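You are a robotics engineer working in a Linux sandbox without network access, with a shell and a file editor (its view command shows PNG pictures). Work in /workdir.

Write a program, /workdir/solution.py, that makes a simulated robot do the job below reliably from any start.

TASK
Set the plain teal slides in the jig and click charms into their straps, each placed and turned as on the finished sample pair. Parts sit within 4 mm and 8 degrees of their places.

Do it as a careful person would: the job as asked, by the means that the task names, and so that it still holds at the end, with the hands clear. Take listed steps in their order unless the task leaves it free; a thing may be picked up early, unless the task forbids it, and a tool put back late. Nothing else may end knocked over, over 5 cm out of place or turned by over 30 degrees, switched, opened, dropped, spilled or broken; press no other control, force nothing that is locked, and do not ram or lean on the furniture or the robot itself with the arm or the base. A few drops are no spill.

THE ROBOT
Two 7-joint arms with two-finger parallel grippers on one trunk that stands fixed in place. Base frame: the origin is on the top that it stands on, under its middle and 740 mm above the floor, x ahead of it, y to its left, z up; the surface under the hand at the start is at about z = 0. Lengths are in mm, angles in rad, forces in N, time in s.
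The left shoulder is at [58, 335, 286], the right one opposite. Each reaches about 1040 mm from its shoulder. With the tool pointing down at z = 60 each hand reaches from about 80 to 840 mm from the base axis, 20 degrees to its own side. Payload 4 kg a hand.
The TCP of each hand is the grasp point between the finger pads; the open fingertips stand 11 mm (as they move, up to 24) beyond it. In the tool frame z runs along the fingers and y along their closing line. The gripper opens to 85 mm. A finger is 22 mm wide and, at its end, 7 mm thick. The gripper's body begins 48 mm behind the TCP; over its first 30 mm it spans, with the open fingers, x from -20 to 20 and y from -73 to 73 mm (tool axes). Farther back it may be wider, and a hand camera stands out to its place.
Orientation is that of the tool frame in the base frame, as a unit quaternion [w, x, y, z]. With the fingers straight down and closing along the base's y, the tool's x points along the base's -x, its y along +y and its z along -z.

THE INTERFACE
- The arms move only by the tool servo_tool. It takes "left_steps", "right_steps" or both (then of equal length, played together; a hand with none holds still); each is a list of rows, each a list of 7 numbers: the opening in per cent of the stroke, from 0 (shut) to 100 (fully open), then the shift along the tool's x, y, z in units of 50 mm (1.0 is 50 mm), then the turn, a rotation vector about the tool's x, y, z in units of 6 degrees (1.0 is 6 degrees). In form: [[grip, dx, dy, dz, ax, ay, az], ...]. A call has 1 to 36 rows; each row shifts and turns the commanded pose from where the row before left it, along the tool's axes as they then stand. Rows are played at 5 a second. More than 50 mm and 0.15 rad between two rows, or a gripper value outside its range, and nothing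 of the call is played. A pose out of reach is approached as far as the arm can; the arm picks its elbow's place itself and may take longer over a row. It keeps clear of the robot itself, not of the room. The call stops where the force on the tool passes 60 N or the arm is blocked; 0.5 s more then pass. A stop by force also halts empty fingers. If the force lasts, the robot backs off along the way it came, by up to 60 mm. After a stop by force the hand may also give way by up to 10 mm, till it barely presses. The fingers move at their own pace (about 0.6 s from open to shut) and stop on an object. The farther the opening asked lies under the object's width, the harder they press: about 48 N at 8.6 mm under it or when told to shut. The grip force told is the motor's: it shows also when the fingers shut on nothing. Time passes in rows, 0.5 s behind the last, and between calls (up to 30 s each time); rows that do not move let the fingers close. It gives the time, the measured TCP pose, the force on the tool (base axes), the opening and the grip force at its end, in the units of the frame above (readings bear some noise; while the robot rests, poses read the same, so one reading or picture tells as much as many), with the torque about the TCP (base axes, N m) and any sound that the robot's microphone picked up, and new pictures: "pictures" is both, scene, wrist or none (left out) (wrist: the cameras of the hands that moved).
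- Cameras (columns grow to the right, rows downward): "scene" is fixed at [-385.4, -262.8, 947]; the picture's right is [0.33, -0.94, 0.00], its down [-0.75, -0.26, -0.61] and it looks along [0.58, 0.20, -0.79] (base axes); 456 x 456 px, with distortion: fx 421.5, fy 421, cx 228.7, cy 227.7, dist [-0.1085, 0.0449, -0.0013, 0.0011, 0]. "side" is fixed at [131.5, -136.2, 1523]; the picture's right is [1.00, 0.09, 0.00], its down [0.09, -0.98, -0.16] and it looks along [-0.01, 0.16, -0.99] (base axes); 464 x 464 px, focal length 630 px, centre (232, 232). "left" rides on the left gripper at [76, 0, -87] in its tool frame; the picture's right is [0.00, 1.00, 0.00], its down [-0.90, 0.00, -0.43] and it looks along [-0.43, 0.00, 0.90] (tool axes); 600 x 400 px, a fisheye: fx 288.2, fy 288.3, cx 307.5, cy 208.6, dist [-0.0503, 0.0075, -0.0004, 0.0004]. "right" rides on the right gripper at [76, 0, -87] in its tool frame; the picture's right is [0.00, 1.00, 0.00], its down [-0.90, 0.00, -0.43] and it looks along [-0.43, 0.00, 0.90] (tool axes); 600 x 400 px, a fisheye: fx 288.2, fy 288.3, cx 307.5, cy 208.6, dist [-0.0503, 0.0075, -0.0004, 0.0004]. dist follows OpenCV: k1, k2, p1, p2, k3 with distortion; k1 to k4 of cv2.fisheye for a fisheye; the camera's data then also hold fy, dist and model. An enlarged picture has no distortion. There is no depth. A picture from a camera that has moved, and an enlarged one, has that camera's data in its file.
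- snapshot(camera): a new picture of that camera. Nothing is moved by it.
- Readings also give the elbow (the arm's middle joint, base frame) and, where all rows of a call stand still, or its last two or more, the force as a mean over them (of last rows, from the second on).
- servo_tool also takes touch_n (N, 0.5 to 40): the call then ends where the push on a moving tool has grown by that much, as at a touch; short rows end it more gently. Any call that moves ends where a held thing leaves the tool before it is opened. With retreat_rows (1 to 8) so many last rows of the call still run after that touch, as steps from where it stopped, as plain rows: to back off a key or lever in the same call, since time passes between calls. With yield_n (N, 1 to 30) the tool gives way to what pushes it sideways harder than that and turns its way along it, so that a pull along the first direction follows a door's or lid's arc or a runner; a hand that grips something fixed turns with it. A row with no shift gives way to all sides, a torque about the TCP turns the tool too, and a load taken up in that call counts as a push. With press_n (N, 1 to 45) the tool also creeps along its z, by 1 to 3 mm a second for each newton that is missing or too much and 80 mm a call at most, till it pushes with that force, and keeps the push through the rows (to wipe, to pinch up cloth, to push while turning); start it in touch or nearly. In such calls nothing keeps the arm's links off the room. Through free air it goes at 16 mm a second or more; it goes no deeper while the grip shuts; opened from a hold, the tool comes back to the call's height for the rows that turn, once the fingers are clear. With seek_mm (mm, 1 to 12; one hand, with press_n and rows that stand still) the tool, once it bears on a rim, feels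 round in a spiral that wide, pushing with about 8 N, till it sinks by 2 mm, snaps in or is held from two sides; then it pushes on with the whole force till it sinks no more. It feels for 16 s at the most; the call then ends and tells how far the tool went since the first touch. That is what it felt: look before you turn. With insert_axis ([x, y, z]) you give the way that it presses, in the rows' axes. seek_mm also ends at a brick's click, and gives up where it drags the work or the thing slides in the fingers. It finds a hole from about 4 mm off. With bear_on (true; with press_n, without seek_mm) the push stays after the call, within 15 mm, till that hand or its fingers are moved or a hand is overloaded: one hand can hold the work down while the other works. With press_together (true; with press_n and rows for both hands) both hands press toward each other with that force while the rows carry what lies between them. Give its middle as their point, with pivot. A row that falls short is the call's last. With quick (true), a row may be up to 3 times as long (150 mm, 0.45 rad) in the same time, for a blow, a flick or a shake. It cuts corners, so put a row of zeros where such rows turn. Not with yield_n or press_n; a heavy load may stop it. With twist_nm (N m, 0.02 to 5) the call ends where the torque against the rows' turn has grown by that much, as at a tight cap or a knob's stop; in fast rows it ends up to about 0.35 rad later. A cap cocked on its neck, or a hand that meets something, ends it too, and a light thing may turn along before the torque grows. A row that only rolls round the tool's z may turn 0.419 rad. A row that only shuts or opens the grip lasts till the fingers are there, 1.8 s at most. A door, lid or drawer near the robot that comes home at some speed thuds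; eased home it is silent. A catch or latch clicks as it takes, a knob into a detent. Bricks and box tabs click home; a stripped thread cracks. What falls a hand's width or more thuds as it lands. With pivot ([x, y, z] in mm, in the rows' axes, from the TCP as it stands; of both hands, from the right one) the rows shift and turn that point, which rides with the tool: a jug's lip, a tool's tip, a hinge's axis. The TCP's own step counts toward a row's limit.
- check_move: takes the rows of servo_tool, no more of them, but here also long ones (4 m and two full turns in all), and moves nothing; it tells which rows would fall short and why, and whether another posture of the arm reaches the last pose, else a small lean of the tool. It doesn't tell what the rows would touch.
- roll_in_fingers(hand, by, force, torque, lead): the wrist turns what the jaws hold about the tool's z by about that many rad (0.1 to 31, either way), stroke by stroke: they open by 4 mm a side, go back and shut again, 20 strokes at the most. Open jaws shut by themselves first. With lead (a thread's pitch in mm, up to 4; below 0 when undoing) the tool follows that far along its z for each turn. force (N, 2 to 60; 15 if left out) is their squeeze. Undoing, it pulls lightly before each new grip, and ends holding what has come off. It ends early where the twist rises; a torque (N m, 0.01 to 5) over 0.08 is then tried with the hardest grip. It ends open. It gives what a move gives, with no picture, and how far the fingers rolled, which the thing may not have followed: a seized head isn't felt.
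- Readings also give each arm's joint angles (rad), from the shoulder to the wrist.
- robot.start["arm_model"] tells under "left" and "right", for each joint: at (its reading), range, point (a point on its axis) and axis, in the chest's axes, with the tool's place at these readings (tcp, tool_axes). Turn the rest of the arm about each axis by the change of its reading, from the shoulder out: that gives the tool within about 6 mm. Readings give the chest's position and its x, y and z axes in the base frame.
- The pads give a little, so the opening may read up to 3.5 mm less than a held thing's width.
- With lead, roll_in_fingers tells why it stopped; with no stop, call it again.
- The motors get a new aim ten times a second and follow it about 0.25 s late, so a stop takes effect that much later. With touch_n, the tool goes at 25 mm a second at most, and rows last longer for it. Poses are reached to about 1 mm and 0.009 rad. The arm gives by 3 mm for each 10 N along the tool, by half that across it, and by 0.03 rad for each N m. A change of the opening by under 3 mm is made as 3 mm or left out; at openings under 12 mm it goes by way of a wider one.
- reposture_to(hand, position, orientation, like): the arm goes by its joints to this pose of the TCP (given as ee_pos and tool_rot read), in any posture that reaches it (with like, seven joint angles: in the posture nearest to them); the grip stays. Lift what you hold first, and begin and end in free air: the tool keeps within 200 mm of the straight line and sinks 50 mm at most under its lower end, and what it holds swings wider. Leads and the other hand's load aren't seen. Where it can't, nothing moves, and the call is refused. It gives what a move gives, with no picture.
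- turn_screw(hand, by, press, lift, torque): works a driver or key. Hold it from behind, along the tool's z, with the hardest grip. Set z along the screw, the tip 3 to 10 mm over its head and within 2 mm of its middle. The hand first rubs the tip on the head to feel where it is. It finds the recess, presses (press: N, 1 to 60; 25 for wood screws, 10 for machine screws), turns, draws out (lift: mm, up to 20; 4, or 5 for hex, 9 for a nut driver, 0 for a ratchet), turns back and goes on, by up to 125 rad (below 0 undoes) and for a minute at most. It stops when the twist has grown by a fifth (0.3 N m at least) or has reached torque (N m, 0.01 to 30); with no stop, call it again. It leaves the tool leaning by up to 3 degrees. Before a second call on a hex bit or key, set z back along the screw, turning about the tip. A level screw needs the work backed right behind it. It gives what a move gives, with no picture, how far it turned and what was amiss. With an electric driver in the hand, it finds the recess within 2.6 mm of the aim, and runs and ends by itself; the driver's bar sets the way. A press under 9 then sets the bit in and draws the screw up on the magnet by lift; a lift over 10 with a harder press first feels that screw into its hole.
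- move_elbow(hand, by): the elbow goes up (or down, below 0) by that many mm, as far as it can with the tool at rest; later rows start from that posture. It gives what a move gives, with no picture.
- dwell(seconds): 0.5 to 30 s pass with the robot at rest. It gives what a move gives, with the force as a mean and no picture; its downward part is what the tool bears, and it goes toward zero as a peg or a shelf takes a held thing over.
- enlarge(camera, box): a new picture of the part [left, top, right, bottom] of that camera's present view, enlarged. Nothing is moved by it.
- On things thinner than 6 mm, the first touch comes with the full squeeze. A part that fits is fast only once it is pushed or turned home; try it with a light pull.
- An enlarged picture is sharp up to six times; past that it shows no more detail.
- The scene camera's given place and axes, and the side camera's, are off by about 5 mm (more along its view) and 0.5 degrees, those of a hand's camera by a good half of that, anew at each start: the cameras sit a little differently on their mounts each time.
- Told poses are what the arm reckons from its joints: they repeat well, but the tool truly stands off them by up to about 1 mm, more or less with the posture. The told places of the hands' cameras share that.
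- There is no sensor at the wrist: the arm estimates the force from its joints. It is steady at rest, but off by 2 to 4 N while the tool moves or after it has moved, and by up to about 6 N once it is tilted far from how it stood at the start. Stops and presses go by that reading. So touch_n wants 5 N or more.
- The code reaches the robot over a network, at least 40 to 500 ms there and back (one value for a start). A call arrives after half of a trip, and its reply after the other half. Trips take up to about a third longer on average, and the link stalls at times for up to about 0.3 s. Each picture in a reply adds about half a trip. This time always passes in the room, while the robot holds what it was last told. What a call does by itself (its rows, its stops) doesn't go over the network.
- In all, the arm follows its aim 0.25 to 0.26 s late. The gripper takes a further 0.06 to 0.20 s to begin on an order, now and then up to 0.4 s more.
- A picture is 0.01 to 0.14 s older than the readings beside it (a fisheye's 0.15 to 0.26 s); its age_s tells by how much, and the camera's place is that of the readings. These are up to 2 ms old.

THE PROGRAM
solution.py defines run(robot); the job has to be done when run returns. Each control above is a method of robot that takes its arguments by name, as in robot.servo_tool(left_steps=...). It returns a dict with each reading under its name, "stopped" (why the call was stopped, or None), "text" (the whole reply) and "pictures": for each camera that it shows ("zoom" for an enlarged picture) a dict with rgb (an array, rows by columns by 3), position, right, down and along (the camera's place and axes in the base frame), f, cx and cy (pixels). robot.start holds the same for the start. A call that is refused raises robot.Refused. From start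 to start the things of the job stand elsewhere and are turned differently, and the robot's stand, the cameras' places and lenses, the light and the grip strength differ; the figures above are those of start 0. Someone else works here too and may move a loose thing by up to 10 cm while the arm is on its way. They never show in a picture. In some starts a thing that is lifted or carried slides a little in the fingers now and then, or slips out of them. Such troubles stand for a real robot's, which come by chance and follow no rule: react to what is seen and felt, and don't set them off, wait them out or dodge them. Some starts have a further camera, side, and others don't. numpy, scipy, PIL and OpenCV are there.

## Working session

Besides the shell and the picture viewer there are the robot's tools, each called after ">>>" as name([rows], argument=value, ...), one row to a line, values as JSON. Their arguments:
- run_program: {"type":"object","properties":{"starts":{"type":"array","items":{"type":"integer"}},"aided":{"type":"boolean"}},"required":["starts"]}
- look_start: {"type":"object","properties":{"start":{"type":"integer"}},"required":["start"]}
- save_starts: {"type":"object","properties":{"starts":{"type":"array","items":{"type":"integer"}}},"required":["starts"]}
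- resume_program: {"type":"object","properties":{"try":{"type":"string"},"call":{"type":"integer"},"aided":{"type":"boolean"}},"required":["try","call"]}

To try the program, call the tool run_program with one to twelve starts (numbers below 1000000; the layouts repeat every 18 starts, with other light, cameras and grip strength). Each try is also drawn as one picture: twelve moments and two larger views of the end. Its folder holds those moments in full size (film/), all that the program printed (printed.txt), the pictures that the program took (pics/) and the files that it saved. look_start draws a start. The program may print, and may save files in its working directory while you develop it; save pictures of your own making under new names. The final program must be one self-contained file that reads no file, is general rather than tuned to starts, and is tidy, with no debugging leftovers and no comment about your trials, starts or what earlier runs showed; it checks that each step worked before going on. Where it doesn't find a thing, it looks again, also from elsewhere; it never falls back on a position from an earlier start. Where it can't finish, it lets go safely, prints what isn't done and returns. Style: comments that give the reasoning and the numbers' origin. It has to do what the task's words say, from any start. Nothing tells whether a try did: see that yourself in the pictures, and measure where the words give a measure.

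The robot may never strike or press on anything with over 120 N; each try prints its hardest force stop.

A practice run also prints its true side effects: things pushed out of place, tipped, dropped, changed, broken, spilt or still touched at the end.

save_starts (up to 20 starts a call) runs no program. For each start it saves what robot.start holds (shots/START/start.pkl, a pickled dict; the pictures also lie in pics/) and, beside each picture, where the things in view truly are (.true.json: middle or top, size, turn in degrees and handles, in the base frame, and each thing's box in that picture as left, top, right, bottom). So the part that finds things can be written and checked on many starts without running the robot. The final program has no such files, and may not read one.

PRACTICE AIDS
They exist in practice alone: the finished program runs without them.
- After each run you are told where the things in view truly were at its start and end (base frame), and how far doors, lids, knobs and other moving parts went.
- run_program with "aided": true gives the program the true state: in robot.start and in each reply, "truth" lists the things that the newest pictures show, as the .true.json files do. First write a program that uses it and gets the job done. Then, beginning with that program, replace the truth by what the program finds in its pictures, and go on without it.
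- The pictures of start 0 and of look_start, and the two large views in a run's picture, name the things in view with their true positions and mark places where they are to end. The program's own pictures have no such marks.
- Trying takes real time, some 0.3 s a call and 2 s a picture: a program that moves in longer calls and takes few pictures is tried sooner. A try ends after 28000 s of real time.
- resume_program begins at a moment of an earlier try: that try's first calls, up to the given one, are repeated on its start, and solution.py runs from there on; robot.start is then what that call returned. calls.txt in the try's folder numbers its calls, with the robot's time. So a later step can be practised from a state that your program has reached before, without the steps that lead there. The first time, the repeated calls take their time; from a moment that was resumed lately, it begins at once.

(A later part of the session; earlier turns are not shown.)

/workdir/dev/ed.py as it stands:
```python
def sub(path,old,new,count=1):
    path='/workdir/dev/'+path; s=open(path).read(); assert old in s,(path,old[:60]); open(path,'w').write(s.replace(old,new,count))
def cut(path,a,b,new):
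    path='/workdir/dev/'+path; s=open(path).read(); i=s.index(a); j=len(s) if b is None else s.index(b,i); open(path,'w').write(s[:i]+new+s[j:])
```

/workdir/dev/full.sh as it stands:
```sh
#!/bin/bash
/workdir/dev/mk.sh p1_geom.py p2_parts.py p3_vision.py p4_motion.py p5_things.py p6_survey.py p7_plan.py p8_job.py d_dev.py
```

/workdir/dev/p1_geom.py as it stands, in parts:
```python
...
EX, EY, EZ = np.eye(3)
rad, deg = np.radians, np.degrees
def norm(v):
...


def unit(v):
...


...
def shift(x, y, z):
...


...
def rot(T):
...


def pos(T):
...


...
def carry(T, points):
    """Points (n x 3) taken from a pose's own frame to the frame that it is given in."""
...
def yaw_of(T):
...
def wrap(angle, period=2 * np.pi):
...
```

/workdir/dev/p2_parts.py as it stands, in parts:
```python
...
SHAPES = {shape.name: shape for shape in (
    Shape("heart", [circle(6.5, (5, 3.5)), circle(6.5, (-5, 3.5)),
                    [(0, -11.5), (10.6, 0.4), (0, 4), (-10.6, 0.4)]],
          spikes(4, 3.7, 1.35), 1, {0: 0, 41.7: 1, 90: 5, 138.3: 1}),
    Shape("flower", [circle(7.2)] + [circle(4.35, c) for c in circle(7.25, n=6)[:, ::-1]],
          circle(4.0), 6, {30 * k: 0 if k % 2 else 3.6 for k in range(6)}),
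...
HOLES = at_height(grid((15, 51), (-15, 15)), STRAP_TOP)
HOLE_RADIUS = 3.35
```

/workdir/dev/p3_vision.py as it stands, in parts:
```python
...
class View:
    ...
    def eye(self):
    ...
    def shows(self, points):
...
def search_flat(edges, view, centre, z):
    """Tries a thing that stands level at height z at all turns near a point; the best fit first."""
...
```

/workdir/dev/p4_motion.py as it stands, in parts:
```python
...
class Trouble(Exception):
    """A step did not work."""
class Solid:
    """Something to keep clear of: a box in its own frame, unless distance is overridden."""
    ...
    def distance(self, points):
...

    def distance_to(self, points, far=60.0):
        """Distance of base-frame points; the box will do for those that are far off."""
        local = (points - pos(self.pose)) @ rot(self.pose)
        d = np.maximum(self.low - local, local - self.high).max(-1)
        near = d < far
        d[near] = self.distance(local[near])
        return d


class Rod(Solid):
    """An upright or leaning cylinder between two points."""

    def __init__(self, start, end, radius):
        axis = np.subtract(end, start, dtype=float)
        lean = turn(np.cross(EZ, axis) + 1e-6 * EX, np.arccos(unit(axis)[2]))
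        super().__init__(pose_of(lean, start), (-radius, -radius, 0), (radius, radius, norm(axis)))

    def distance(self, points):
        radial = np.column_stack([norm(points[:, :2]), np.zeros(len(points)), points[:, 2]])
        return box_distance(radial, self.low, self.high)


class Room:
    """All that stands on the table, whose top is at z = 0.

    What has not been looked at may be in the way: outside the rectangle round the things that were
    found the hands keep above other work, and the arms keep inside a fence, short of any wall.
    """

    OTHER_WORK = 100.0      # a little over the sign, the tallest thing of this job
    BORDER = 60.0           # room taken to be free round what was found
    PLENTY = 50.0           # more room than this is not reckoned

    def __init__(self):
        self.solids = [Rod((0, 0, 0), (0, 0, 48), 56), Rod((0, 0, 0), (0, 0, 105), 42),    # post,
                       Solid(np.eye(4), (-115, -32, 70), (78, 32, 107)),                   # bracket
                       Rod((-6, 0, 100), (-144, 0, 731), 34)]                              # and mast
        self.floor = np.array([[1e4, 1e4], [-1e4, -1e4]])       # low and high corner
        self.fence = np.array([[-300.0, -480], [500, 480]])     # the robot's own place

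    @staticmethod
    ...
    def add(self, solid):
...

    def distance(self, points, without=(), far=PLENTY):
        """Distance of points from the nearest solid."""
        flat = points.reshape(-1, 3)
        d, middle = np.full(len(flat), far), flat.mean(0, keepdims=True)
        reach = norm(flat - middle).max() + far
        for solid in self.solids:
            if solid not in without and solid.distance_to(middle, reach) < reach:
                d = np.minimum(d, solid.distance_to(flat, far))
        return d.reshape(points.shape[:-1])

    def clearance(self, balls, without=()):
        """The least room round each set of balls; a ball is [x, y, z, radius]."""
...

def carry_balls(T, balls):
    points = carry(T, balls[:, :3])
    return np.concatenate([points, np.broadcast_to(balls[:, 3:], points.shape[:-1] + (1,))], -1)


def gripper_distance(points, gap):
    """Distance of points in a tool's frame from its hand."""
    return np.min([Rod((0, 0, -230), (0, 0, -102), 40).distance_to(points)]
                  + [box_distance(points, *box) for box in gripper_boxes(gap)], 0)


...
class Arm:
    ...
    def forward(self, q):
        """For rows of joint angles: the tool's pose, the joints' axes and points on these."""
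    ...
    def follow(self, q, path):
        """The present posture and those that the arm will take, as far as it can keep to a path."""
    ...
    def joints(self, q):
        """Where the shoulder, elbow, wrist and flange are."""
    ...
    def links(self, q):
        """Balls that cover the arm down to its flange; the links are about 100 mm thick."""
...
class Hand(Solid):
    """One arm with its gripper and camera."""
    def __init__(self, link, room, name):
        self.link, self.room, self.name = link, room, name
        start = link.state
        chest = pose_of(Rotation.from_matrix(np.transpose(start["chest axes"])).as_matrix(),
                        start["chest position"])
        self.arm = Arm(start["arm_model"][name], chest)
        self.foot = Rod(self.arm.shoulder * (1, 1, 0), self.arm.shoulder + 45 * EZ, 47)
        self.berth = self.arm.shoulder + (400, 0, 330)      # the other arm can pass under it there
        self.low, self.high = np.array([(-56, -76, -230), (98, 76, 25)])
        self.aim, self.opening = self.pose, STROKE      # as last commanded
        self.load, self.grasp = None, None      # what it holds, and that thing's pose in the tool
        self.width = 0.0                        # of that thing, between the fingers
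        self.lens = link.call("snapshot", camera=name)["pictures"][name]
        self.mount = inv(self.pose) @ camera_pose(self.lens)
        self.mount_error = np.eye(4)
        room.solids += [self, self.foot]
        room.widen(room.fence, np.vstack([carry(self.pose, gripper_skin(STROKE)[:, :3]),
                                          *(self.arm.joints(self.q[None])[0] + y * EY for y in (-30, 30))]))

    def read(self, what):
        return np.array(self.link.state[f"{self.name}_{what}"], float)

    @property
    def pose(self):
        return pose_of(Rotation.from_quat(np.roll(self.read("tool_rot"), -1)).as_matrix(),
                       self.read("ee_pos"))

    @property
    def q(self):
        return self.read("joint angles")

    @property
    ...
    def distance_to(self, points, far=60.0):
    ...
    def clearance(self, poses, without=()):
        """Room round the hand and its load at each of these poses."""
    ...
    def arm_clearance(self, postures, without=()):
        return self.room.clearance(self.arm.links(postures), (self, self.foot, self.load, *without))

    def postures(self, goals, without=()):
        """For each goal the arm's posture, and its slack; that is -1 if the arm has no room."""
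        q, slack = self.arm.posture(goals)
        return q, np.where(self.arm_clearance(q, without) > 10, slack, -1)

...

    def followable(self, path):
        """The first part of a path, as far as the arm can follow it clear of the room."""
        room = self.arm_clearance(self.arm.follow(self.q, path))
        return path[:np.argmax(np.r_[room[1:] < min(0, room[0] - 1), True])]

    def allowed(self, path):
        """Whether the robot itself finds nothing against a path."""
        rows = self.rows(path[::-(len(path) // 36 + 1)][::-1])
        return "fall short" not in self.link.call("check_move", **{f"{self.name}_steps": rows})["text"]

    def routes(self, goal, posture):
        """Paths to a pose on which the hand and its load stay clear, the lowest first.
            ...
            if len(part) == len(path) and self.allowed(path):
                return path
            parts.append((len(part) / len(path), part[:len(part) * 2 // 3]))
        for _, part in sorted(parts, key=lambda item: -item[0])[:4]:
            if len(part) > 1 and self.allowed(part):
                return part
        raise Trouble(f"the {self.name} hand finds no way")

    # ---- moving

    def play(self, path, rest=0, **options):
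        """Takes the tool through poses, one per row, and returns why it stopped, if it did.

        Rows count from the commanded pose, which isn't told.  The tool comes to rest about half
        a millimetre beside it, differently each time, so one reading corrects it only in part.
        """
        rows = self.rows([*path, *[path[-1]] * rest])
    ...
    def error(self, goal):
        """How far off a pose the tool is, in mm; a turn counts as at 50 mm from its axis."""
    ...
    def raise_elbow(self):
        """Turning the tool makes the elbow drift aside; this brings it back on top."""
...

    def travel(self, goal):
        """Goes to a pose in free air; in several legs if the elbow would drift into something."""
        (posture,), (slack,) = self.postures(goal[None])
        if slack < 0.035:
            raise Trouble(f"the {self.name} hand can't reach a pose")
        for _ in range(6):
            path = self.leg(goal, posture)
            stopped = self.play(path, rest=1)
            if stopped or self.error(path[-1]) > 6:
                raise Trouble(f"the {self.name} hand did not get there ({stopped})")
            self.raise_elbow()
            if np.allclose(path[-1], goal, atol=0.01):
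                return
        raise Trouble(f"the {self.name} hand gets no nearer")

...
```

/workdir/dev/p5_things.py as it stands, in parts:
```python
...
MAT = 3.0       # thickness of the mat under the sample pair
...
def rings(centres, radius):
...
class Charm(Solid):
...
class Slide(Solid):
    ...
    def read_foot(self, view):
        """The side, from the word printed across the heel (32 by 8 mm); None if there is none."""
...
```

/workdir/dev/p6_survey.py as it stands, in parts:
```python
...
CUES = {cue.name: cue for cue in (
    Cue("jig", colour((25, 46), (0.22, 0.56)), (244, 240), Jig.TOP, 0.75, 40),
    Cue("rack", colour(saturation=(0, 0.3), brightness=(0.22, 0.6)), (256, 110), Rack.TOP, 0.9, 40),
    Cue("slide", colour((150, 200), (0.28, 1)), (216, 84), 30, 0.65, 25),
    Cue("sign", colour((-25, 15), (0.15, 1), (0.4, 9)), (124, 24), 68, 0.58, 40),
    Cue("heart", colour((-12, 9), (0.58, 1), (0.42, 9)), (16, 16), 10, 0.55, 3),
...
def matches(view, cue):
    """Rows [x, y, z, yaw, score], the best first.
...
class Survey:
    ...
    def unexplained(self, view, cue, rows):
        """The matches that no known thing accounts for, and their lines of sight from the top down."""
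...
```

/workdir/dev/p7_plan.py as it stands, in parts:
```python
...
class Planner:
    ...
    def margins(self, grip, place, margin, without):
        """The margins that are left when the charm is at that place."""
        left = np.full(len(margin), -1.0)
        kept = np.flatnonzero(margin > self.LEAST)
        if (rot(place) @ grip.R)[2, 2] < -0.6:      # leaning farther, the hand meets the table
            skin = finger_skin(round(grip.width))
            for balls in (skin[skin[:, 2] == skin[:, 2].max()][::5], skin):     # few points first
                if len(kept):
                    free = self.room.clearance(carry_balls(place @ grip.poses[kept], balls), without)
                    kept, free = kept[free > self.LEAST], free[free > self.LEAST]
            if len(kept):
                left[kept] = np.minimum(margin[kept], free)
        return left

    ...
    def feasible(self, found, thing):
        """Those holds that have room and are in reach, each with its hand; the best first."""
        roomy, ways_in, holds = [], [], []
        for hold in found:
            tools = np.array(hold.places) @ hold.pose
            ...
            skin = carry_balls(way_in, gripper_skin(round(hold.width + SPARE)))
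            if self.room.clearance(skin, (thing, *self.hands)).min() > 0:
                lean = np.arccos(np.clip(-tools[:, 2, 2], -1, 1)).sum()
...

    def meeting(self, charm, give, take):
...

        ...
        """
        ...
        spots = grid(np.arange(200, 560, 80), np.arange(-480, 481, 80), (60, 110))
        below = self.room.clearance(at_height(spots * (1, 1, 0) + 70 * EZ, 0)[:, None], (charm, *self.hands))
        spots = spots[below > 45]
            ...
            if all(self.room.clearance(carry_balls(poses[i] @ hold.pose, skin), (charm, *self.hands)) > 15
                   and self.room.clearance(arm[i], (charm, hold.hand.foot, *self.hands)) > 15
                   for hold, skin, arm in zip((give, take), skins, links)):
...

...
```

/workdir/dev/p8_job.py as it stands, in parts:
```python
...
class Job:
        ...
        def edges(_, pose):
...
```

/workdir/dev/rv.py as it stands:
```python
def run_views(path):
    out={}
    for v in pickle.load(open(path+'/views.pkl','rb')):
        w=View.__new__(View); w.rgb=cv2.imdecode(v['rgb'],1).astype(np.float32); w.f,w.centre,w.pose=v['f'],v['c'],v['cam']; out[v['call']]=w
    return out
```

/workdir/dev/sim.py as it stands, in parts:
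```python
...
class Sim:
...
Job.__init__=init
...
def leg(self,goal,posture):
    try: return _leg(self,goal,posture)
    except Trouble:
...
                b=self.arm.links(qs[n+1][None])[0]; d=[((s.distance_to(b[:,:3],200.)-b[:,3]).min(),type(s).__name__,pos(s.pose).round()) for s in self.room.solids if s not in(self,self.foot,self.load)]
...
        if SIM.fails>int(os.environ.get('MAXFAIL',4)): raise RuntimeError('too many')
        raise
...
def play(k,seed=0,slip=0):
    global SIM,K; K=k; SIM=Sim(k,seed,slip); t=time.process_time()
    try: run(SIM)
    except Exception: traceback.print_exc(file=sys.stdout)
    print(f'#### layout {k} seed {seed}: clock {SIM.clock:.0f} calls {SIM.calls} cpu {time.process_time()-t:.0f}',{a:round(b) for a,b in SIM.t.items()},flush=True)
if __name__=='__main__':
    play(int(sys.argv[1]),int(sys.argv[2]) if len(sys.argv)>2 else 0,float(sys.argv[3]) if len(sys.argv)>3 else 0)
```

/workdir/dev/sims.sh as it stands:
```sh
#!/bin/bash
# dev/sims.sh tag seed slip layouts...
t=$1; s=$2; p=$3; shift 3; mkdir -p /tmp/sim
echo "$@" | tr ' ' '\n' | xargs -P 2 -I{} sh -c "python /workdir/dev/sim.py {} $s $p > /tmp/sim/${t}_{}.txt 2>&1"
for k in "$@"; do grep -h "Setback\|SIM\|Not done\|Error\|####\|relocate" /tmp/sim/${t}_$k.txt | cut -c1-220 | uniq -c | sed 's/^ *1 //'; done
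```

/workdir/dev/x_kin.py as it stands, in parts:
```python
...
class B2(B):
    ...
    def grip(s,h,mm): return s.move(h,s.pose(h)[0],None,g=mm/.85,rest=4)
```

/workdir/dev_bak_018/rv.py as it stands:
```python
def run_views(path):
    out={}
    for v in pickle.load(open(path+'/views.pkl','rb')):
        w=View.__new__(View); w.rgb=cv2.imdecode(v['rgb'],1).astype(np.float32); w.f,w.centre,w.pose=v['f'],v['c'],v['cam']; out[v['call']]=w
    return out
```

```bash
cd /workdir && python - <<'E'
exec(open('/workdir/dev/ed.py').read())
P='p4_motion.py'
sub(P,'''        way = np.abs(both[..., 4]) if like is None else np.abs(both - like).sum(2) + 99 * (slack < 0.05)
        pick = way.argmin(0), np.arange(len(q))''','''        pick = (np.abs(both[..., 4] - twist) + 9 * (slack < 0.05) * bool(twist)).argmin(0), np.arange(len(q))''')
sub(P,'def posture(self, goals, like=None):','def posture(self, goals, twist=0.0):')
sub(P,'''It takes the one that is nearer to the
        posture like, if that is within its limits; without like, the less twisted one.''','''It takes the one in which the forearm's twist is
        nearer to the given one.''')
sub(P,"+ 9 * (slack < 0.05) * bool(twist))","+ 9 * (slack < 0))")
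sub(P,'def postures(self, goals, without=(), like=None):','def postures(self, goals, without=()):')
sub(P,'self.arm.posture(goals, like)\n','self.arm.posture(goals)\n')
sub(P,"        return q, np.where(self.arm_clearance(q, without) > 10, slack, -1)","        return q, np.where((self.arm_clearance(q, without) > 10) & (np.abs(q[:, 4]) < 2), slack, -1)")
cut(P,'    def leg(self, goal):','    # ---- moving','''    def leg(self, goal):
        """A whole path to a pose, or else most of the part of one that gets the farthest; or None."""
        parts, (posture,) = [], self.arm.posture(goal[None], self.q[4] / 2)[0]
        for path in self.routes(goal, posture):
            part = self.followable(path)
            if len(part) == len(path) and self.allowed(path):
                return path
            parts.append((len(part) / len(path), part[:len(part) * 2 // 3]))
        for _, part in sorted(parts, key=lambda item: -item[0])[:4]:
            if len(part) > 1 and self.allowed(part):
                return part
        return None

''')
cut(P,'    def travel(self, goal):','    @property\n    def parked','''    def head_for(self, goal):
        """Goes to a pose, in several legs if the elbow would drift into something; False if stuck."""
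        for _ in range(4):
            if (path := self.leg(goal)) is None:
                break
            stopped = self.play(path, rest=1)
            if stopped or self.error(path[-1]) > 6:
                raise Trouble(f"the {self.name} hand did not get there ({stopped})")
            self.raise_elbow()
            if np.allclose(path[-1], goal, atol=0.01):
                return True
        return False

    def travel(self, goal):
        """Goes to a pose in free air; if need be, by way of an easy posture over the table."""
        (posture,), (slack,) = self.arm.posture(goal[None])
        if slack < 0.035 or self.arm_clearance(posture[None])[0] < 5:
            raise Trouble(f"the {self.name} hand can't reach a pose")
        if self.head_for(goal):
            return
        for roll in (self.q[6], (self.q[6] + posture[6]) / 2, posture[6]):
            easy = (np.clip((self.q[0] + posture[0]) / 2, 0.2, 0.9), 0.4, 0, 1.8, 0, 0.95, np.clip(roll, -2.3, 2.3))
            if self.head_for(self.arm.forward(np.array([easy]))[0][0]) and self.head_for(goal):
                return
        raise Trouble(f"the {self.name} hand finds no way")

''')
cut('sim.py','_leg=Hand.leg','def play(','''_leg=Hand.leg
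def leg(self,goal):
    r=_leg(self,goal)
    if r is None:
        posture=self.arm.posture(goal[None],self.q[4]/2)[0][0]
        SIM.fails=getattr(SIM,'fails',0)+1
        print('NOWAY',self.name,'q',self.q,'to',posture,pos(self.aim).round(),pos(goal).round(),'clear',self.clearance(np.array([self.aim,goal])),self.arm_clearance(np.array([self.q,posture])))
        for path in islice(self.routes(goal,posture),8):
            qs=self.arm.follow(self.q,path); n=len(self.followable(path)); why='limit'
            if n<len(qs)-1:
                b=self.arm.links(qs[n+1][None])[0]; d=[((s.distance_to(b[:,:3],200.)-b[:,3]).min().round(),type(s).__name__,pos(s.pose).round()) for s in self.room.solids if s not in(self,self.foot,self.load)]
                why=min(d,key=lambda x:x[0]),self.arm_clearance(qs[n+1][None])
            print('    ',n,len(path),round(pos(path)[:,2].max()),qs[n],why)
        if SIM.fails>int(os.environ.get('MAXFAIL',12)): raise RuntimeError('too many')
    return r
Hand.leg=leg
_travel=Hand.travel
def travel(self,goal):
    try: return _travel(self,goal)
    except Trouble as t:
        if "can't reach" in str(t): q,sl=self.arm.posture(goal[None]); print('SIM unreachable',self.name,pos(goal),goal[:3,2],q[0],sl,self.arm_clearance(q),[h.parked for h in JOB.hands])
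        raise
Hand.travel=travel
''')
E
(timeout 560 python -m cProfile -o /tmp/p0.prof dev/sim.py 0 > /tmp/sim/a_0.txt 2>&1 &
timeout 560 python dev/sim.py 3 > /tmp/sim/a_3.txt 2>&1; wait)
grep -h "NOWAY\|SIM\|Setb\|###\|Not d\|Error" /tmp/sim/a_0.txt /tmp/sim/a_3.txt | cut -c1-220; python -c "
import pstats; pstats.Stats('/tmp/p0.prof').sort_stats('cumtime').print_stats(45)" | cut -c1-140 | tail -42 | grep -v nix
```

```text
NOWAY left q [ 1.27  0.78 -0.    1.35 -0.37  1.14  1.98] to [ 1.29  0.76  0.    1.38 -0.37  1.13 -0.13] [ 118. -209.  126.] [ 104. -205.  131.] clear [15.62 17.08] [50. 50.]
NOWAY left q [ 0.45  0.5  -0.62  1.52 -3.02 -0.26  2.93] to [ 0.    0.25  0.    0.6  -0.    1.8   0.5 ] [ 462. -256.  376.] [547. 329. 628.] clear [19.22 50.  ] [50. 50.]
NOWAY left q [ 0.24  0.24 -0.71  1.9  -2.89 -0.02  2.96] to [ 0.23  0.4   0.    1.8  -0.    0.95  2.3 ] [ 431. -155.  392.] [465. 235. 179.] clear [50. 50.] [50. 50.]
NOWAY left q [ 0.24  0.24 -0.71  1.9  -2.89 -0.02  2.96] to [ 0.2   0.4   0.    1.8  -0.    0.95  1.72] [ 431. -155.  392.] [467. 246. 179.] clear [50. 50.] [50. 50.]
SIM unreachable left [ 170.22 -276.41   60.39] [ 0. -0. -1.] [ 1.39  0.96 -0.    1.14  0.    1.05 -2.31] [0.74] [-13.57] [np.False_, np.True_]
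Setback: the left hand can't reach a pose.
#### layout 0 seed 0: clock 653 calls 365 cpu 187 {'check': 29, 'servo': 558, 'elbow': 30, 'look': 35}
NOWAY left q [ 1.37  0.69 -0.05  1.4   0.04  1.06  1.66] to [ 1.25  0.77  0.    1.37 -0.36  1.14  0.44] [ 153. -203.  146.] [ 131. -199.  128.] clear [16.03 32.33] [16.97 50.  ]
SIM unreachable left [ 139.07 -256.06   66.69] [ 0.  0. -1.] [ 1.43  0.9   0.    1.26  0.    0.99 -1.49] [0.9] [-25.76] [np.False_, np.True_]
Setback: the left hand can't reach a pose.
SIM unreachable left [ 139.11 -250.57   66.69] [ 0.  0. -1.] [ 1.43  0.88  0.    1.28  0.    0.98 -2.52] [0.53] [-21.53] [np.False_, np.True_]
Setback: the left hand can't reach a pose.
NOWAY left q [ 1.42  0.62 -0.3   1.71  0.7   0.72  0.45] to [ 1.39  0.79 -0.    1.53 -0.09  0.72  0.27] [ 112. -213.  129.] [ 139. -227.   62.] clear [15.8   6.88] [50.   35.28]
#### layout 3 seed 0: clock 762 calls 405 cpu 174 {'check': 32, 'servo': 659, 'elbow': 32, 'look': 38}
       10    0.000    0.000  175.485   17.549 /workdir/dev/p8_job.py:338(persist)
        9    0.001    0.000  166.614   18.513 /workdir/dev/p8_job.py:305(fill)
       11    0.001    0.000  159.178   14.471 /workdir/dev/p8_job.py:253(bring)
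     5918    0.837    0.000  149.925    0.025 /workdir/dev/p4_motion.py:81(clearance)
     5998    3.952    0.001  146.904    0.024 /workdir/dev/p4_motion.py:71(distance)
259006/257311   44.462    0.000  133.685    0.001 /workdir/dev/p4_motion.py:20(distance_to)
       29    0.111    0.004   99.664    3.437 /workdir/dev/p7_plan.py:111(holds)
10120/9925    0.017    0.000   98.232    0.010 {built-in method builtins.max}
       16    0.000    0.000   97.540    6.096 /workdir/dev/p8_job.py:258(best)
       25    0.002    0.000   96.144    3.846 /workdir/dev/p8_job.py:263(<genexpr>)
       88    0.001    0.000   78.313    0.890 dev/sim.py:155(travel)
       88    0.004    0.000   78.295    0.890 /workdir/dev/p4_motion.py:421(travel)
       95    0.004    0.000   76.387    0.804 /workdir/dev/p4_motion.py:408(head_for)
      102    0.002    0.000   62.459    0.612 dev/sim.py:139(leg)
      102    0.013    0.000   58.009    0.569 /workdir/dev/p4_motion.py:335(leg)
     2777    0.412    0.000   56.188    0.020 /workdir/dev/p7_plan.py:97(margins)
  1128705   48.788    0.000   48.788    0.000 {method 'reduce' of 'numpy.ufunc' objects}
      380    0.054    0.000   45.732    0.120 /workdir/dev/p4_motion.py:315(routes)
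       39    0.142    0.004   44.924    1.152 /workdir/dev/p7_plan.py:127(feasible)
      556    0.032    0.000   44.898    0.081 /workdir/dev/p4_motion.py:283(clearance)
   448775    0.965    0.000   39.541    0.000 {method 'max' of 'numpy.ndarray' objects}
        2    0.000    0.000   33.819   16.910 /workdir/dev/p8_job.py:246(hand_over)
     8671    3.107    0.000   31.970    0.004 /workdir/dev/p4_motion.py:132(settle)
       52    0.007    0.000   29.391    0.565 /workdir/dev/p4_motion.py:438(park)
       26    0.001    0.000   23.574    0.907 /workdir/dev/p6_survey.py:85(look)
   116901    4.854    0.000   22.248    0.000 /workdir/dev/p2_parts.py:129(distance)
       43    0.009    0.000   22.148    0.515 /workdir/dev/p4_motion.py:490(inspect)
        1    0.001    0.001   19.389   19.389 /workdir/dev/p8_job.py:45(look_round)
      366    0.010    0.000   19.109    0.052 /workdir/dev/p4_motion.py:225(call)
   164266    6.645    0.000   19.008    0.000 /workdir/dev/p2_parts.py:100(distance)
   542661    1.740    0.000   18.521    0.000 /workdir/dev/p1_geom.py:22(norm)
       17    0.001    0.000   17.977    1.057 dev/sim.py:95(_find)
        9    0.001    0.000   17.921    1.991 /workdir/dev/p8_job.py:198(insert)
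    28630    2.780    0.000   16.873    0.001 /workdir/dev/p4_motion.py:123(forward)
      255    0.019    0.000   15.336    0.060 /workdir/dev/p4_motion.py:350(play)
      274    0.012    0.000   15.289    0.056 /workdir/dev/p4_motion.py:305(followable)
   161030    5.773    0.000   15.064    0.000 /workdir/dev/p1_geom.py:122(box_distance)
      255    0.225    0.001   14.851    0.058 dev/sim.py:64(servo_tool)
```

```bash
cd /workdir && python - <<'E'
exec(open('/workdir/dev/ed.py').read())
P='p4_motion.py'
cut(P,'    def distance_to(self, points, far=60.0):\n        """Distance of base','class Rod','''    def distance_to(self, points, far=60.0):
        """Distance of points in the base frame; more than far is not reckoned."""
        middle = carry(self.pose, (self.low + self.high)[None] / 2)
        near = np.all(np.abs(points - middle) < np.abs(rot(self.pose)) @ (self.high - self.low) / 2 + far, 1)
        d = np.full(len(points), float(far))
        if near.any():
            d[near] = self.distance((points[near] - pos(self.pose)) @ rot(self.pose))
        return np.minimum(d, far)


''')
cut(P,'    def distance(self, points, without=(), far=PLENTY):','def carry_balls','''    def distance(self, points, without=(), far=50.0):
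        """Distance of points from the nearest solid."""
        flat = np.asfortranarray(points.reshape(-1, 3))
        d = [solid.distance_to(flat, far) for solid in self.solids if solid not in without]
        return reduce(np.minimum, d).reshape(points.shape[:-1])

    def clearance(self, balls, without=(), enough=16.0):
        """The least room round each set of balls; a ball is [x, y, z, radius]."""
        x, y, z, radius = np.moveaxis(balls, -1, 0)
        floor, fence = (reduce(np.minimum, (x - low[0], high[0] - x, y - low[1], high[1] - y))
                        for low, high in (self.floor, self.fence))
        solids = self.distance(balls[..., :3], without, enough + radius.max())
        return (reduce(np.minimum, (z, fence, np.maximum(floor, z - self.OTHER_WORK), solids)) - radius).min(-1)


''')
sub(P,"    PLENTY = 50.0           # more room than this is not reckoned\n","")
sub(P,'''        # Past the upright the shoulder winds itself up, and a stretched elbow is weak and inexact.
        self.low[1:4], self.high[2] = (0, -1.8, 0.3), 1.8
''','''        # Tighter limits keep the ball joints from winding up; a stretched elbow is weak and inexact.
        self.low[1:5], self.high[[2, 4]] = (0, -1.8, 0.3, -2.2), (1.8, 2.2)
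''')
sub(P,"np.where((self.arm_clearance(q, without) > 10) & (np.abs(q[:, 4]) < 2), slack, -1)","np.where(self.arm_clearance(q, without) > 10, slack, -1)")
sub(P,"        self.foot = Rod(self.arm.shoulder * (1, 1, 0), self.arm.shoulder + 45 * EZ, 47)\n","")
sub(P,'''        self.low, self.high = np.array([(-56''','''        shoulder, elbow = self.arm.joints(self.berths)[0, :2]
        self.stand = [Rod(shoulder * (1, 1, 0), shoulder + 45 * EZ, 47), Rod(shoulder, elbow, 60)]
        self.low, self.high = np.array([(-56''')
sub(P,'room.solids += [self, self.foot]','room.solids += [self, *self.stand]')
sub(P,'(self, self.foot, self.load, *without))','(self, *self.stand, self.load, *without))')
cut(P,'    def followable(self, path):','    def allowed(','''    def foresee(self, path):
        """The postures on a path, as far as the arm can follow it clear of the room."""
        postures = self.arm.follow(self.q, path)
        room = self.arm_clearance(postures)
        return postures[1:np.argmax(np.r_[room < min(0, room[0] - 1), True])]

''')
cut(P,'    def leg(self, goal):','    # ---- moving','''    def leg(self, goal):
        """A whole path to a pose, or else the part of one that gets the joints nearest; or None."""
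        parts, (posture,) = [], self.arm.posture(goal[None], self.q[4] / 2)[0]
        for path in self.routes(goal, posture):
            postures = self.foresee(path)
            if len(postures) == len(path) and self.allowed(path):
                return path
            if n := len(postures) * 2 // 3:
                parts.append((norm(postures[n - 1] - posture), path[:n]))
        for left, part in sorted(parts, key=lambda item: item[0])[:4]:
            if left < norm(self.q - posture) - 0.15 and self.allowed(part):
                return part
        return None

''')
P='p7_plan.py'
sub(P,'place @ grip.poses[kept], balls), without)','place @ grip.poses[kept], balls), without, self.AMPLE)')
sub(P,'self.room.clearance(skin, (thing, *self.hands)).min() > 0','self.room.clearance(skin, (thing, *self.hands), 1.0).min() > 0')
sub(P,'(charm, hold.hand.foot, *self.hands)','(charm, *hold.hand.stand, *self.hands)')
sub(P,'0)[:, None], (charm, *self.hands))','0)[:, None], (charm, *self.hands), 50.0)')
sub('sim.py','n=len(self.followable(path))','n=len(self.foresee(path))')
sub('sim.py','(self,self.foot,self.load)','(self,*self.stand,self.load)')
E
grep -n "PLENTY\|\.foot" dev/p*.py
(timeout 560 python -m cProfile -o /tmp/p0.prof dev/sim.py 0 > /tmp/sim/a_0.txt 2>&1 &
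timeout 560 python dev/sim.py 3 > /tmp/sim/a_3.txt 2>&1; wait)
grep -h "NOWAY\|SIM\|Setb\|###\|Not d\|Error" /tmp/sim/a_0.txt /tmp/sim/a_3.txt | cut -c1-220; python -c "
import pstats; pstats.Stats('/tmp/p0.prof').sort_stats('cumtime').print_stats(35)" | cut -c1-140 | tail -32 | grep -v nix
```

```text
NOWAY left q [ 1.27  0.78 -0.    1.35 -0.37  1.14  1.98] to [ 1.29  0.76  0.    1.38 -0.37  1.13 -0.13] [ 118. -209.  126.] [ 104. -205.  131.] clear [15.62 16.  ] [16. 16.]
SIM unreachable right [ 395.52 -263.07  100.87] [-0.61  0.35 -0.71] [-0.08  0.87  0.    1.56 -0.31  1.45  0.44] [0.59] [0.] [np.False_, np.True_]
Setback: the right hand can't reach a pose.
SIM unreachable right [ 395.23 -262.39  101.9 ] [-0.63  0.31 -0.71] [-0.06  0.87  0.    1.54 -0.28  1.48  1.24] [0.57] [0.] [np.False_, np.True_]
Setback: the right hand can't reach a pose.
#### layout 0 seed 0: clock 887 calls 470 cpu 127 {'check': 37, 'servo': 758, 'elbow': 51, 'look': 42}
NOWAY left q [ 1.37  0.69 -0.05  1.4   0.04  1.06  1.66] to [ 1.25  0.77  0.    1.37 -0.36  1.14  0.44] [ 153. -203.  146.] [ 131. -199.  128.] clear [14.38 16.  ] [16. 16.]
#### layout 3 seed 0: clock 687 calls 363 cpu 72 {'check': 28, 'servo': 591, 'elbow': 34, 'look': 34}
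       10    0.000    0.000  117.921   11.792 /workdir/dev/p8_job.py:338(persist)
       10    0.002    0.000  111.410   11.141 /workdir/dev/p8_job.py:305(fill)
       15    0.001    0.000   98.432    6.562 /workdir/dev/p8_job.py:253(bring)
     8513    1.510    0.000   72.999    0.009 /workdir/dev/p4_motion.py:77(clearance)
       60    0.270    0.004   71.828    1.197 /workdir/dev/p7_plan.py:111(holds)
     8628    1.048    0.000   68.401    0.008 /workdir/dev/p4_motion.py:71(distance)
11794/11596    0.024    0.000   67.577    0.006 {built-in method builtins.max}
       28    0.000    0.000   66.662    2.381 /workdir/dev/p8_job.py:258(best)
290320/290279   38.247    0.000   60.174    0.000 /workdir/dev/p4_motion.py:20(distance_to)
     5311    0.827    0.000   49.882    0.009 /workdir/dev/p7_plan.py:97(margins)
       32    0.002    0.000   48.959    1.530 /workdir/dev/p8_job.py:263(<genexpr>)
      122    0.001    0.000   39.628    0.325 dev/sim.py:155(travel)
      122    0.005    0.000   39.592    0.325 /workdir/dev/p4_motion.py:420(travel)
      122    0.005    0.000   38.211    0.313 /workdir/dev/p4_motion.py:407(head_for)
    11093    3.423    0.000   35.886    0.003 /workdir/dev/p4_motion.py:128(settle)
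      471    0.009    0.000   25.135    0.053 /workdir/dev/p4_motion.py:221(call)
       36    0.001    0.000   20.073    0.558 /workdir/dev/p6_survey.py:85(look)
      123    0.001    0.000   19.906    0.162 dev/sim.py:139(leg)
      326    0.022    0.000   19.617    0.060 /workdir/dev/p4_motion.py:349(play)
      123    0.008    0.000   19.418    0.158 /workdir/dev/p4_motion.py:333(leg)
      327    0.301    0.001   19.028    0.058 dev/sim.py:64(servo_tool)
       70    0.251    0.004   18.904    0.270 /workdir/dev/p7_plan.py:127(feasible)
    34151    3.017    0.000   18.708    0.001 /workdir/dev/p4_motion.py:119(forward)
       12    0.001    0.000   17.703    1.475 /workdir/dev/p8_job.py:273(<genexpr>)
       58    0.004    0.000   17.144    0.296 /workdir/dev/p4_motion.py:489(inspect)
       20    0.000    0.000   13.595    0.680 dev/sim.py:113(take)
       20    0.003    0.000   13.595    0.680 /workdir/dev/p8_job.py:138(take)
       17    0.000    0.000   12.750    0.750 /workdir/dev/p8_job.py:155(pick_up)
       22    0.001    0.000   12.188    0.554 dev/sim.py:95(_find)
```

```bash
cd /workdir && python - <<'E'
exec(open('/workdir/dev/ed.py').read())
sub('p4_motion.py','(0, 0, -102), 40).distance_to(points)]','(0, 0, -102), 40).distance_to(points, 200)]')
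E
grep -n "distance_to(\|room.distance(" dev/p*.py | cut -c1-170
nohup dev/sims.sh a 0 0 $(seq 0 17) > /tmp/sim/a.out 2>&1 &
python dev/w.py runs/018_start2 4 330 24 84
```

```text
dev/p4_motion.py:20:    def distance_to(self, points, far=60.0):
dev/p4_motion.py:74:        d = [solid.distance_to(flat, far) for solid in self.solids if solid not in without]
dev/p4_motion.py:93:    return np.min([Rod((0, 0, -230), (0, 0, -102), 40).distance_to(points, 200)]
dev/p4_motion.py:274:    def distance_to(self, points, far=60.0):
dev/p4_motion.py:276:        return np.minimum(super().distance_to(points, far), (cdist(points, balls[:, :3]) - balls[:, 3]).min(1))
dev/p4_motion.py:485:            if (self.room.distance(line, (self,)).min() > 12 and self.clearance(poses[i]) > 13
dev/p6_survey.py:109:        free = self.room.distance(rays, (*self.hands, *bases)).min(1) > cue.room if len(rows) else []
dev/p6_survey.py:124:                    if (d := base.distance_to(rays[0])).min() < 1:
dev/p6_survey.py:164:        on_jig = name == "slide" and self.bases[0].distance_to(match[None, :3] * (1, 1, 0)) < 1
dev/p6_survey.py:213:        return (skin[:, 2].min() > -2.5 and min(skin[:, 2].min(), self.room.distance(skin).min()) < 2.5
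dev/p6_survey.py:214:                and self.room.distance(carry(pose, MIDDLE[None]), others) > 2)
dev/p8_job.py:71:                if self.room.distance(hole[None] + MIDDLE, (self.rack,)) > 0:
dev/p8_job.py:109:            return e[view.shows(points) & (self.room.distance(sight, (thing,), 5.0).min(1) > 0.4)]
dev/p8_job.py:221:        room = self.room.distance(holes + 30 * EZ, (self.rack, *self.hands), 90.0)
dev/p8_job.py:222:        free = self.room.distance(holes + MIDDLE, (self.rack, *self.hands)) > 20
dev/p8_job.py:231:        room = self.room.distance(spots, (thing, *self.hands), 200.0) - norm(skin[:, :2]).max()
```

View /tmp/a.png

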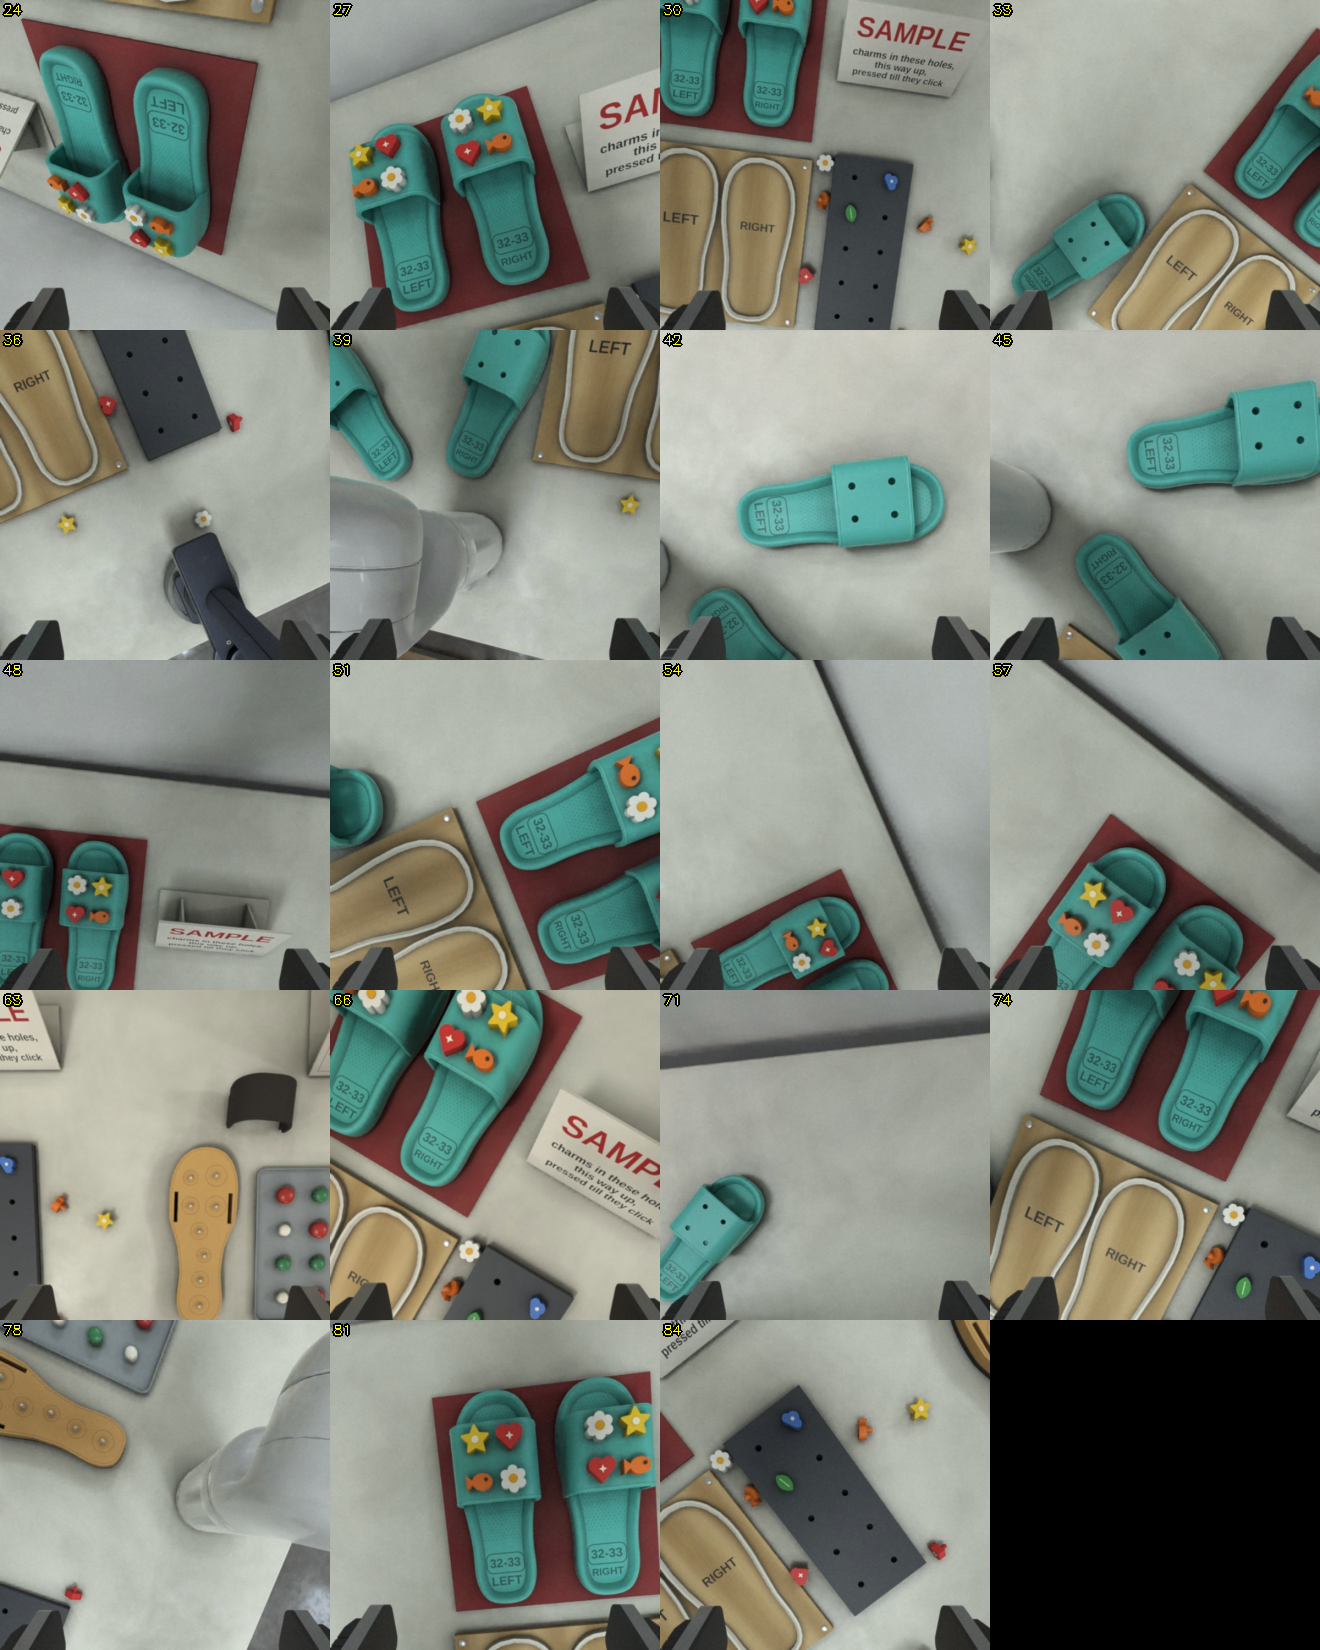

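```bash
cd /workdir && cat > dev/wide.py <<'E'
"""wide views from live runs, with the layout's truth"""
exec(open('/workdir/dev/sim.py').read().split("# ---- truth for vision")[0]); exec(open('/workdir/dev/rv.py').read())
import glob
def wide_views(pat='0*'):
    for d in sorted(glob.glob(f'/workdir/runs/{pat}')):
        if not os.path.exists(d+'/views.pkl'): continue
        k=int(d.split('start')[-1])%18; txt=open(d+'/printed.txt').read()
        first=min([int(l.split()[0]) for l in txt.split('\n') if ' take ' in l] or [999])
        calls=[int(l.split()[0]) for l in txt.split('\n') if ' inspect ' in l and 'failed' not in l and int(l.split()[0])<=first]
        V_=run_views(d); yield d.split('/')[-1],Sim(k),[(c,V_[c]) for c in calls if c in V_]
E
cat > /tmp/d3.py <<'E'
exec(open('/workdir/dev/wide.py').read())
rng=np.random.default_rng(0); res={}
def edgesA(view,pose): return S0.edges(view,pose)
def edgesB(view,pose): return S0.edges(view,pose)[4*26:]
S0=Slide(np.eye(4)); print(len(rings(HOLES,HOLE_RADIUS)))
for name,sim,views in wide_views('018*'):
    for c,v in views:
        for s in sim.things['slide']:
            if v.shows(carry(s.pose,s.skin)).all() and norm(v.eye-pos(s.pose))<420:
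                cen=pos(s.pose)+(*rng.uniform(-10,10,2),30); out=[]
                for e in(edgesA,edgesB):
                    fits=search_flat(e,v,cen,0); ok=[(p,sh,Slide(p).read_foot(v)) for p,sh in fits]; ok=[o for o in ok if o[2]]
                    out.append('FAIL' if not ok else f'{norm(pos(ok[0][0])-pos(s.pose)):.1f} {deg(wrap(yaw_of(ok[0][0])-yaw_of(s.pose))):.1f} {ok[0][1]:.2f} {ok[0][2]==s.side}')
                print(name,c,s.finished,'slant',deg(np.arccos(unit(v.eye-cen)[2])).round(),out,'true read',Slide(s.pose).read_foot(v))
E
python /tmp/d3.py
```

```text
104
018_start0 21 False slant 27.0 ['1.3 0.1 0.82 True', '0.5 0.3 0.73 True'] true read 1
018_start0 24 False slant 7.0 ['1.0 0.7 0.80 True', '1.5 2.0 0.59 True'] true read -1
018_start0 27 True slant 9.0 ['1.7 -0.9 0.53 True', '1.7 -1.0 0.73 True'] true read -1
018_start0 30 True slant 8.0 ['1.0 0.1 0.47 True', '1.6 -1.0 0.71 True'] true read -1
018_start1 18 False slant 9.0 ['1.5 0.0 0.81 True', '2.2 -0.7 0.74 True'] true read -1
018_start1 21 True slant 10.0 ['1.1 0.0 0.55 True', '1.6 -0.1 0.83 True'] true read 1
018_start1 24 True slant 22.0 ['2.8 0.2 0.58 True', '3.0 0.4 0.73 True'] true read 1
018_start1 24 True slant 5.0 ['2.2 0.9 0.46 True', '2.5 -0.9 0.82 True'] true read -1
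018_start1 40 False slant 12.0 ['0.6 0.2 0.81 True', '1.4 -0.3 0.77 True'] true read 1
018_start2 18 False slant 6.0 ['1.5 0.8 0.77 True', '1.7 2.0 0.62 True'] true read -1
018_start2 24 True slant 51.0 ['FAIL', 'FAIL'] true read 1
018_start2 24 True slant 58.0 ['FAIL', '4.8 0.3 0.69 True'] true read -1
018_start2 27 True slant 34.0 ['3.4 -1.9 0.56 True', '2.7 -1.2 0.74 True'] true read 1
018_start2 27 True slant 29.0 ['5.1 -2.5 0.56 True', '5.2 -2.8 0.76 True'] true read -1
018_start2 42 False slant 6.0 ['0.4 -0.3 0.85 True', '2.3 -1.7 0.66 True'] true read 1
018_start2 81 True slant 6.0 ['2.2 -0.1 0.55 True', '1.7 0.3 0.75 True'] true read 1
018_start2 81 True slant 17.0 ['5.9 -1.9 0.46 True', '3.8 -0.4 0.70 True'] true read -1
```

```bash
cd /workdir && cat > /tmp/d4.py <<'E'
exec(open('/workdir/dev/wide.py').read())
exec(open(sys.argv[3]).read()) if len(sys.argv)>3 else 0
names=sys.argv[2].split(',')
for name,sim,views in wide_views(sys.argv[1]):
    K=int(name.split('start')[-1])%18; SIM=sim; job=Job(sim); sv=job.survey; room=job.room
    for h in job.hands: room.solids.remove(h)
    sv.hands=[]
    for n in('jig','rack','slide','sign'):
        for t in sim.things[n]:
            room.add(t)
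            if n in('jig','rack'): sv.bases.append(t)
            if n=='slide' and t.finished:
                room.add(Solid(t.pose,(-120,-64,0),(120,64,MAT)))
                for h in HOLES: room.add(Charm(SHAPES['flower'],t.pose@shift(*(h+MAT*EZ))))
    sv.views=[v for c,v in views]
    for n in names:
        cue=CUES[n]; allr=[]
        for c,v in views:
            rows=matches(v,cue); rows=rows[norm(rows[:,:2]-sim.J[:2])<600]; rows,_=sv.unexplained(v,cue,rows); allr+= [np.r_[r,c] for r in rows]
        allr=np.array(sorted(allr,key=lambda r:-r[4])); out=[]
        while len(allr) and len(out)<7:
            r=allr[0]; allr=allr[norm(allr[:,:2]-r[:2])>22]; true=min(norm(pos(t.pose)[:2]-r[:2]) for t in sim.things[n])<16
            out.append(f"{'**' if true else ''}({r[0]:.0f},{r[1]:.0f}){r[4]:.2f}@{r[5]:.0f}")
        print(name,n,' '.join(out),flush=True)
    matches.cache_clear()
E
python /tmp/d4.py '018*' flower,heart; cat /tmp/sim/a.out
```

```text
018_start0 flower (418,82)0.91@30 **(456,-96)0.76@30 **(350,-90)0.72@13 (472,-76)0.64@16 (404,30)0.59@13 (420,12)0.58@16 (426,-216)0.56@13
018_start0 heart **(294,-284)1.54@33 **(158,-54)1.26@33 (682,-58)0.80@38 (368,-552)0.46@13 (688,136)0.25@27
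018_start1 flower **(228,112)0.96@15 (214,-22)0.92@15 **(20,82)0.80@30 (-130,132)0.76@12 (310,-320)0.68@49 (420,212)0.66@15 (204,326)0.65@27
018_start1 heart **(54,196)1.46@30 **(156,314)1.44@30 (676,146)1.38@21 (468,266)0.80@21 (678,258)0.42@21 (370,-350)0.34@12 (566,140)0.31@27
018_start2 flower (194,206)0.87@30 (-190,188)0.84@12 **(430,6)0.84@74 (508,28)0.82@51 (422,218)0.80@30 (-150,322)0.72@12 (452,144)0.72@87
018_start2 heart **(272,14)1.37@36 **(188,-140)1.21@78 (682,40)1.18@48 (372,-450)0.32@63 (522,254)0.27@81
```

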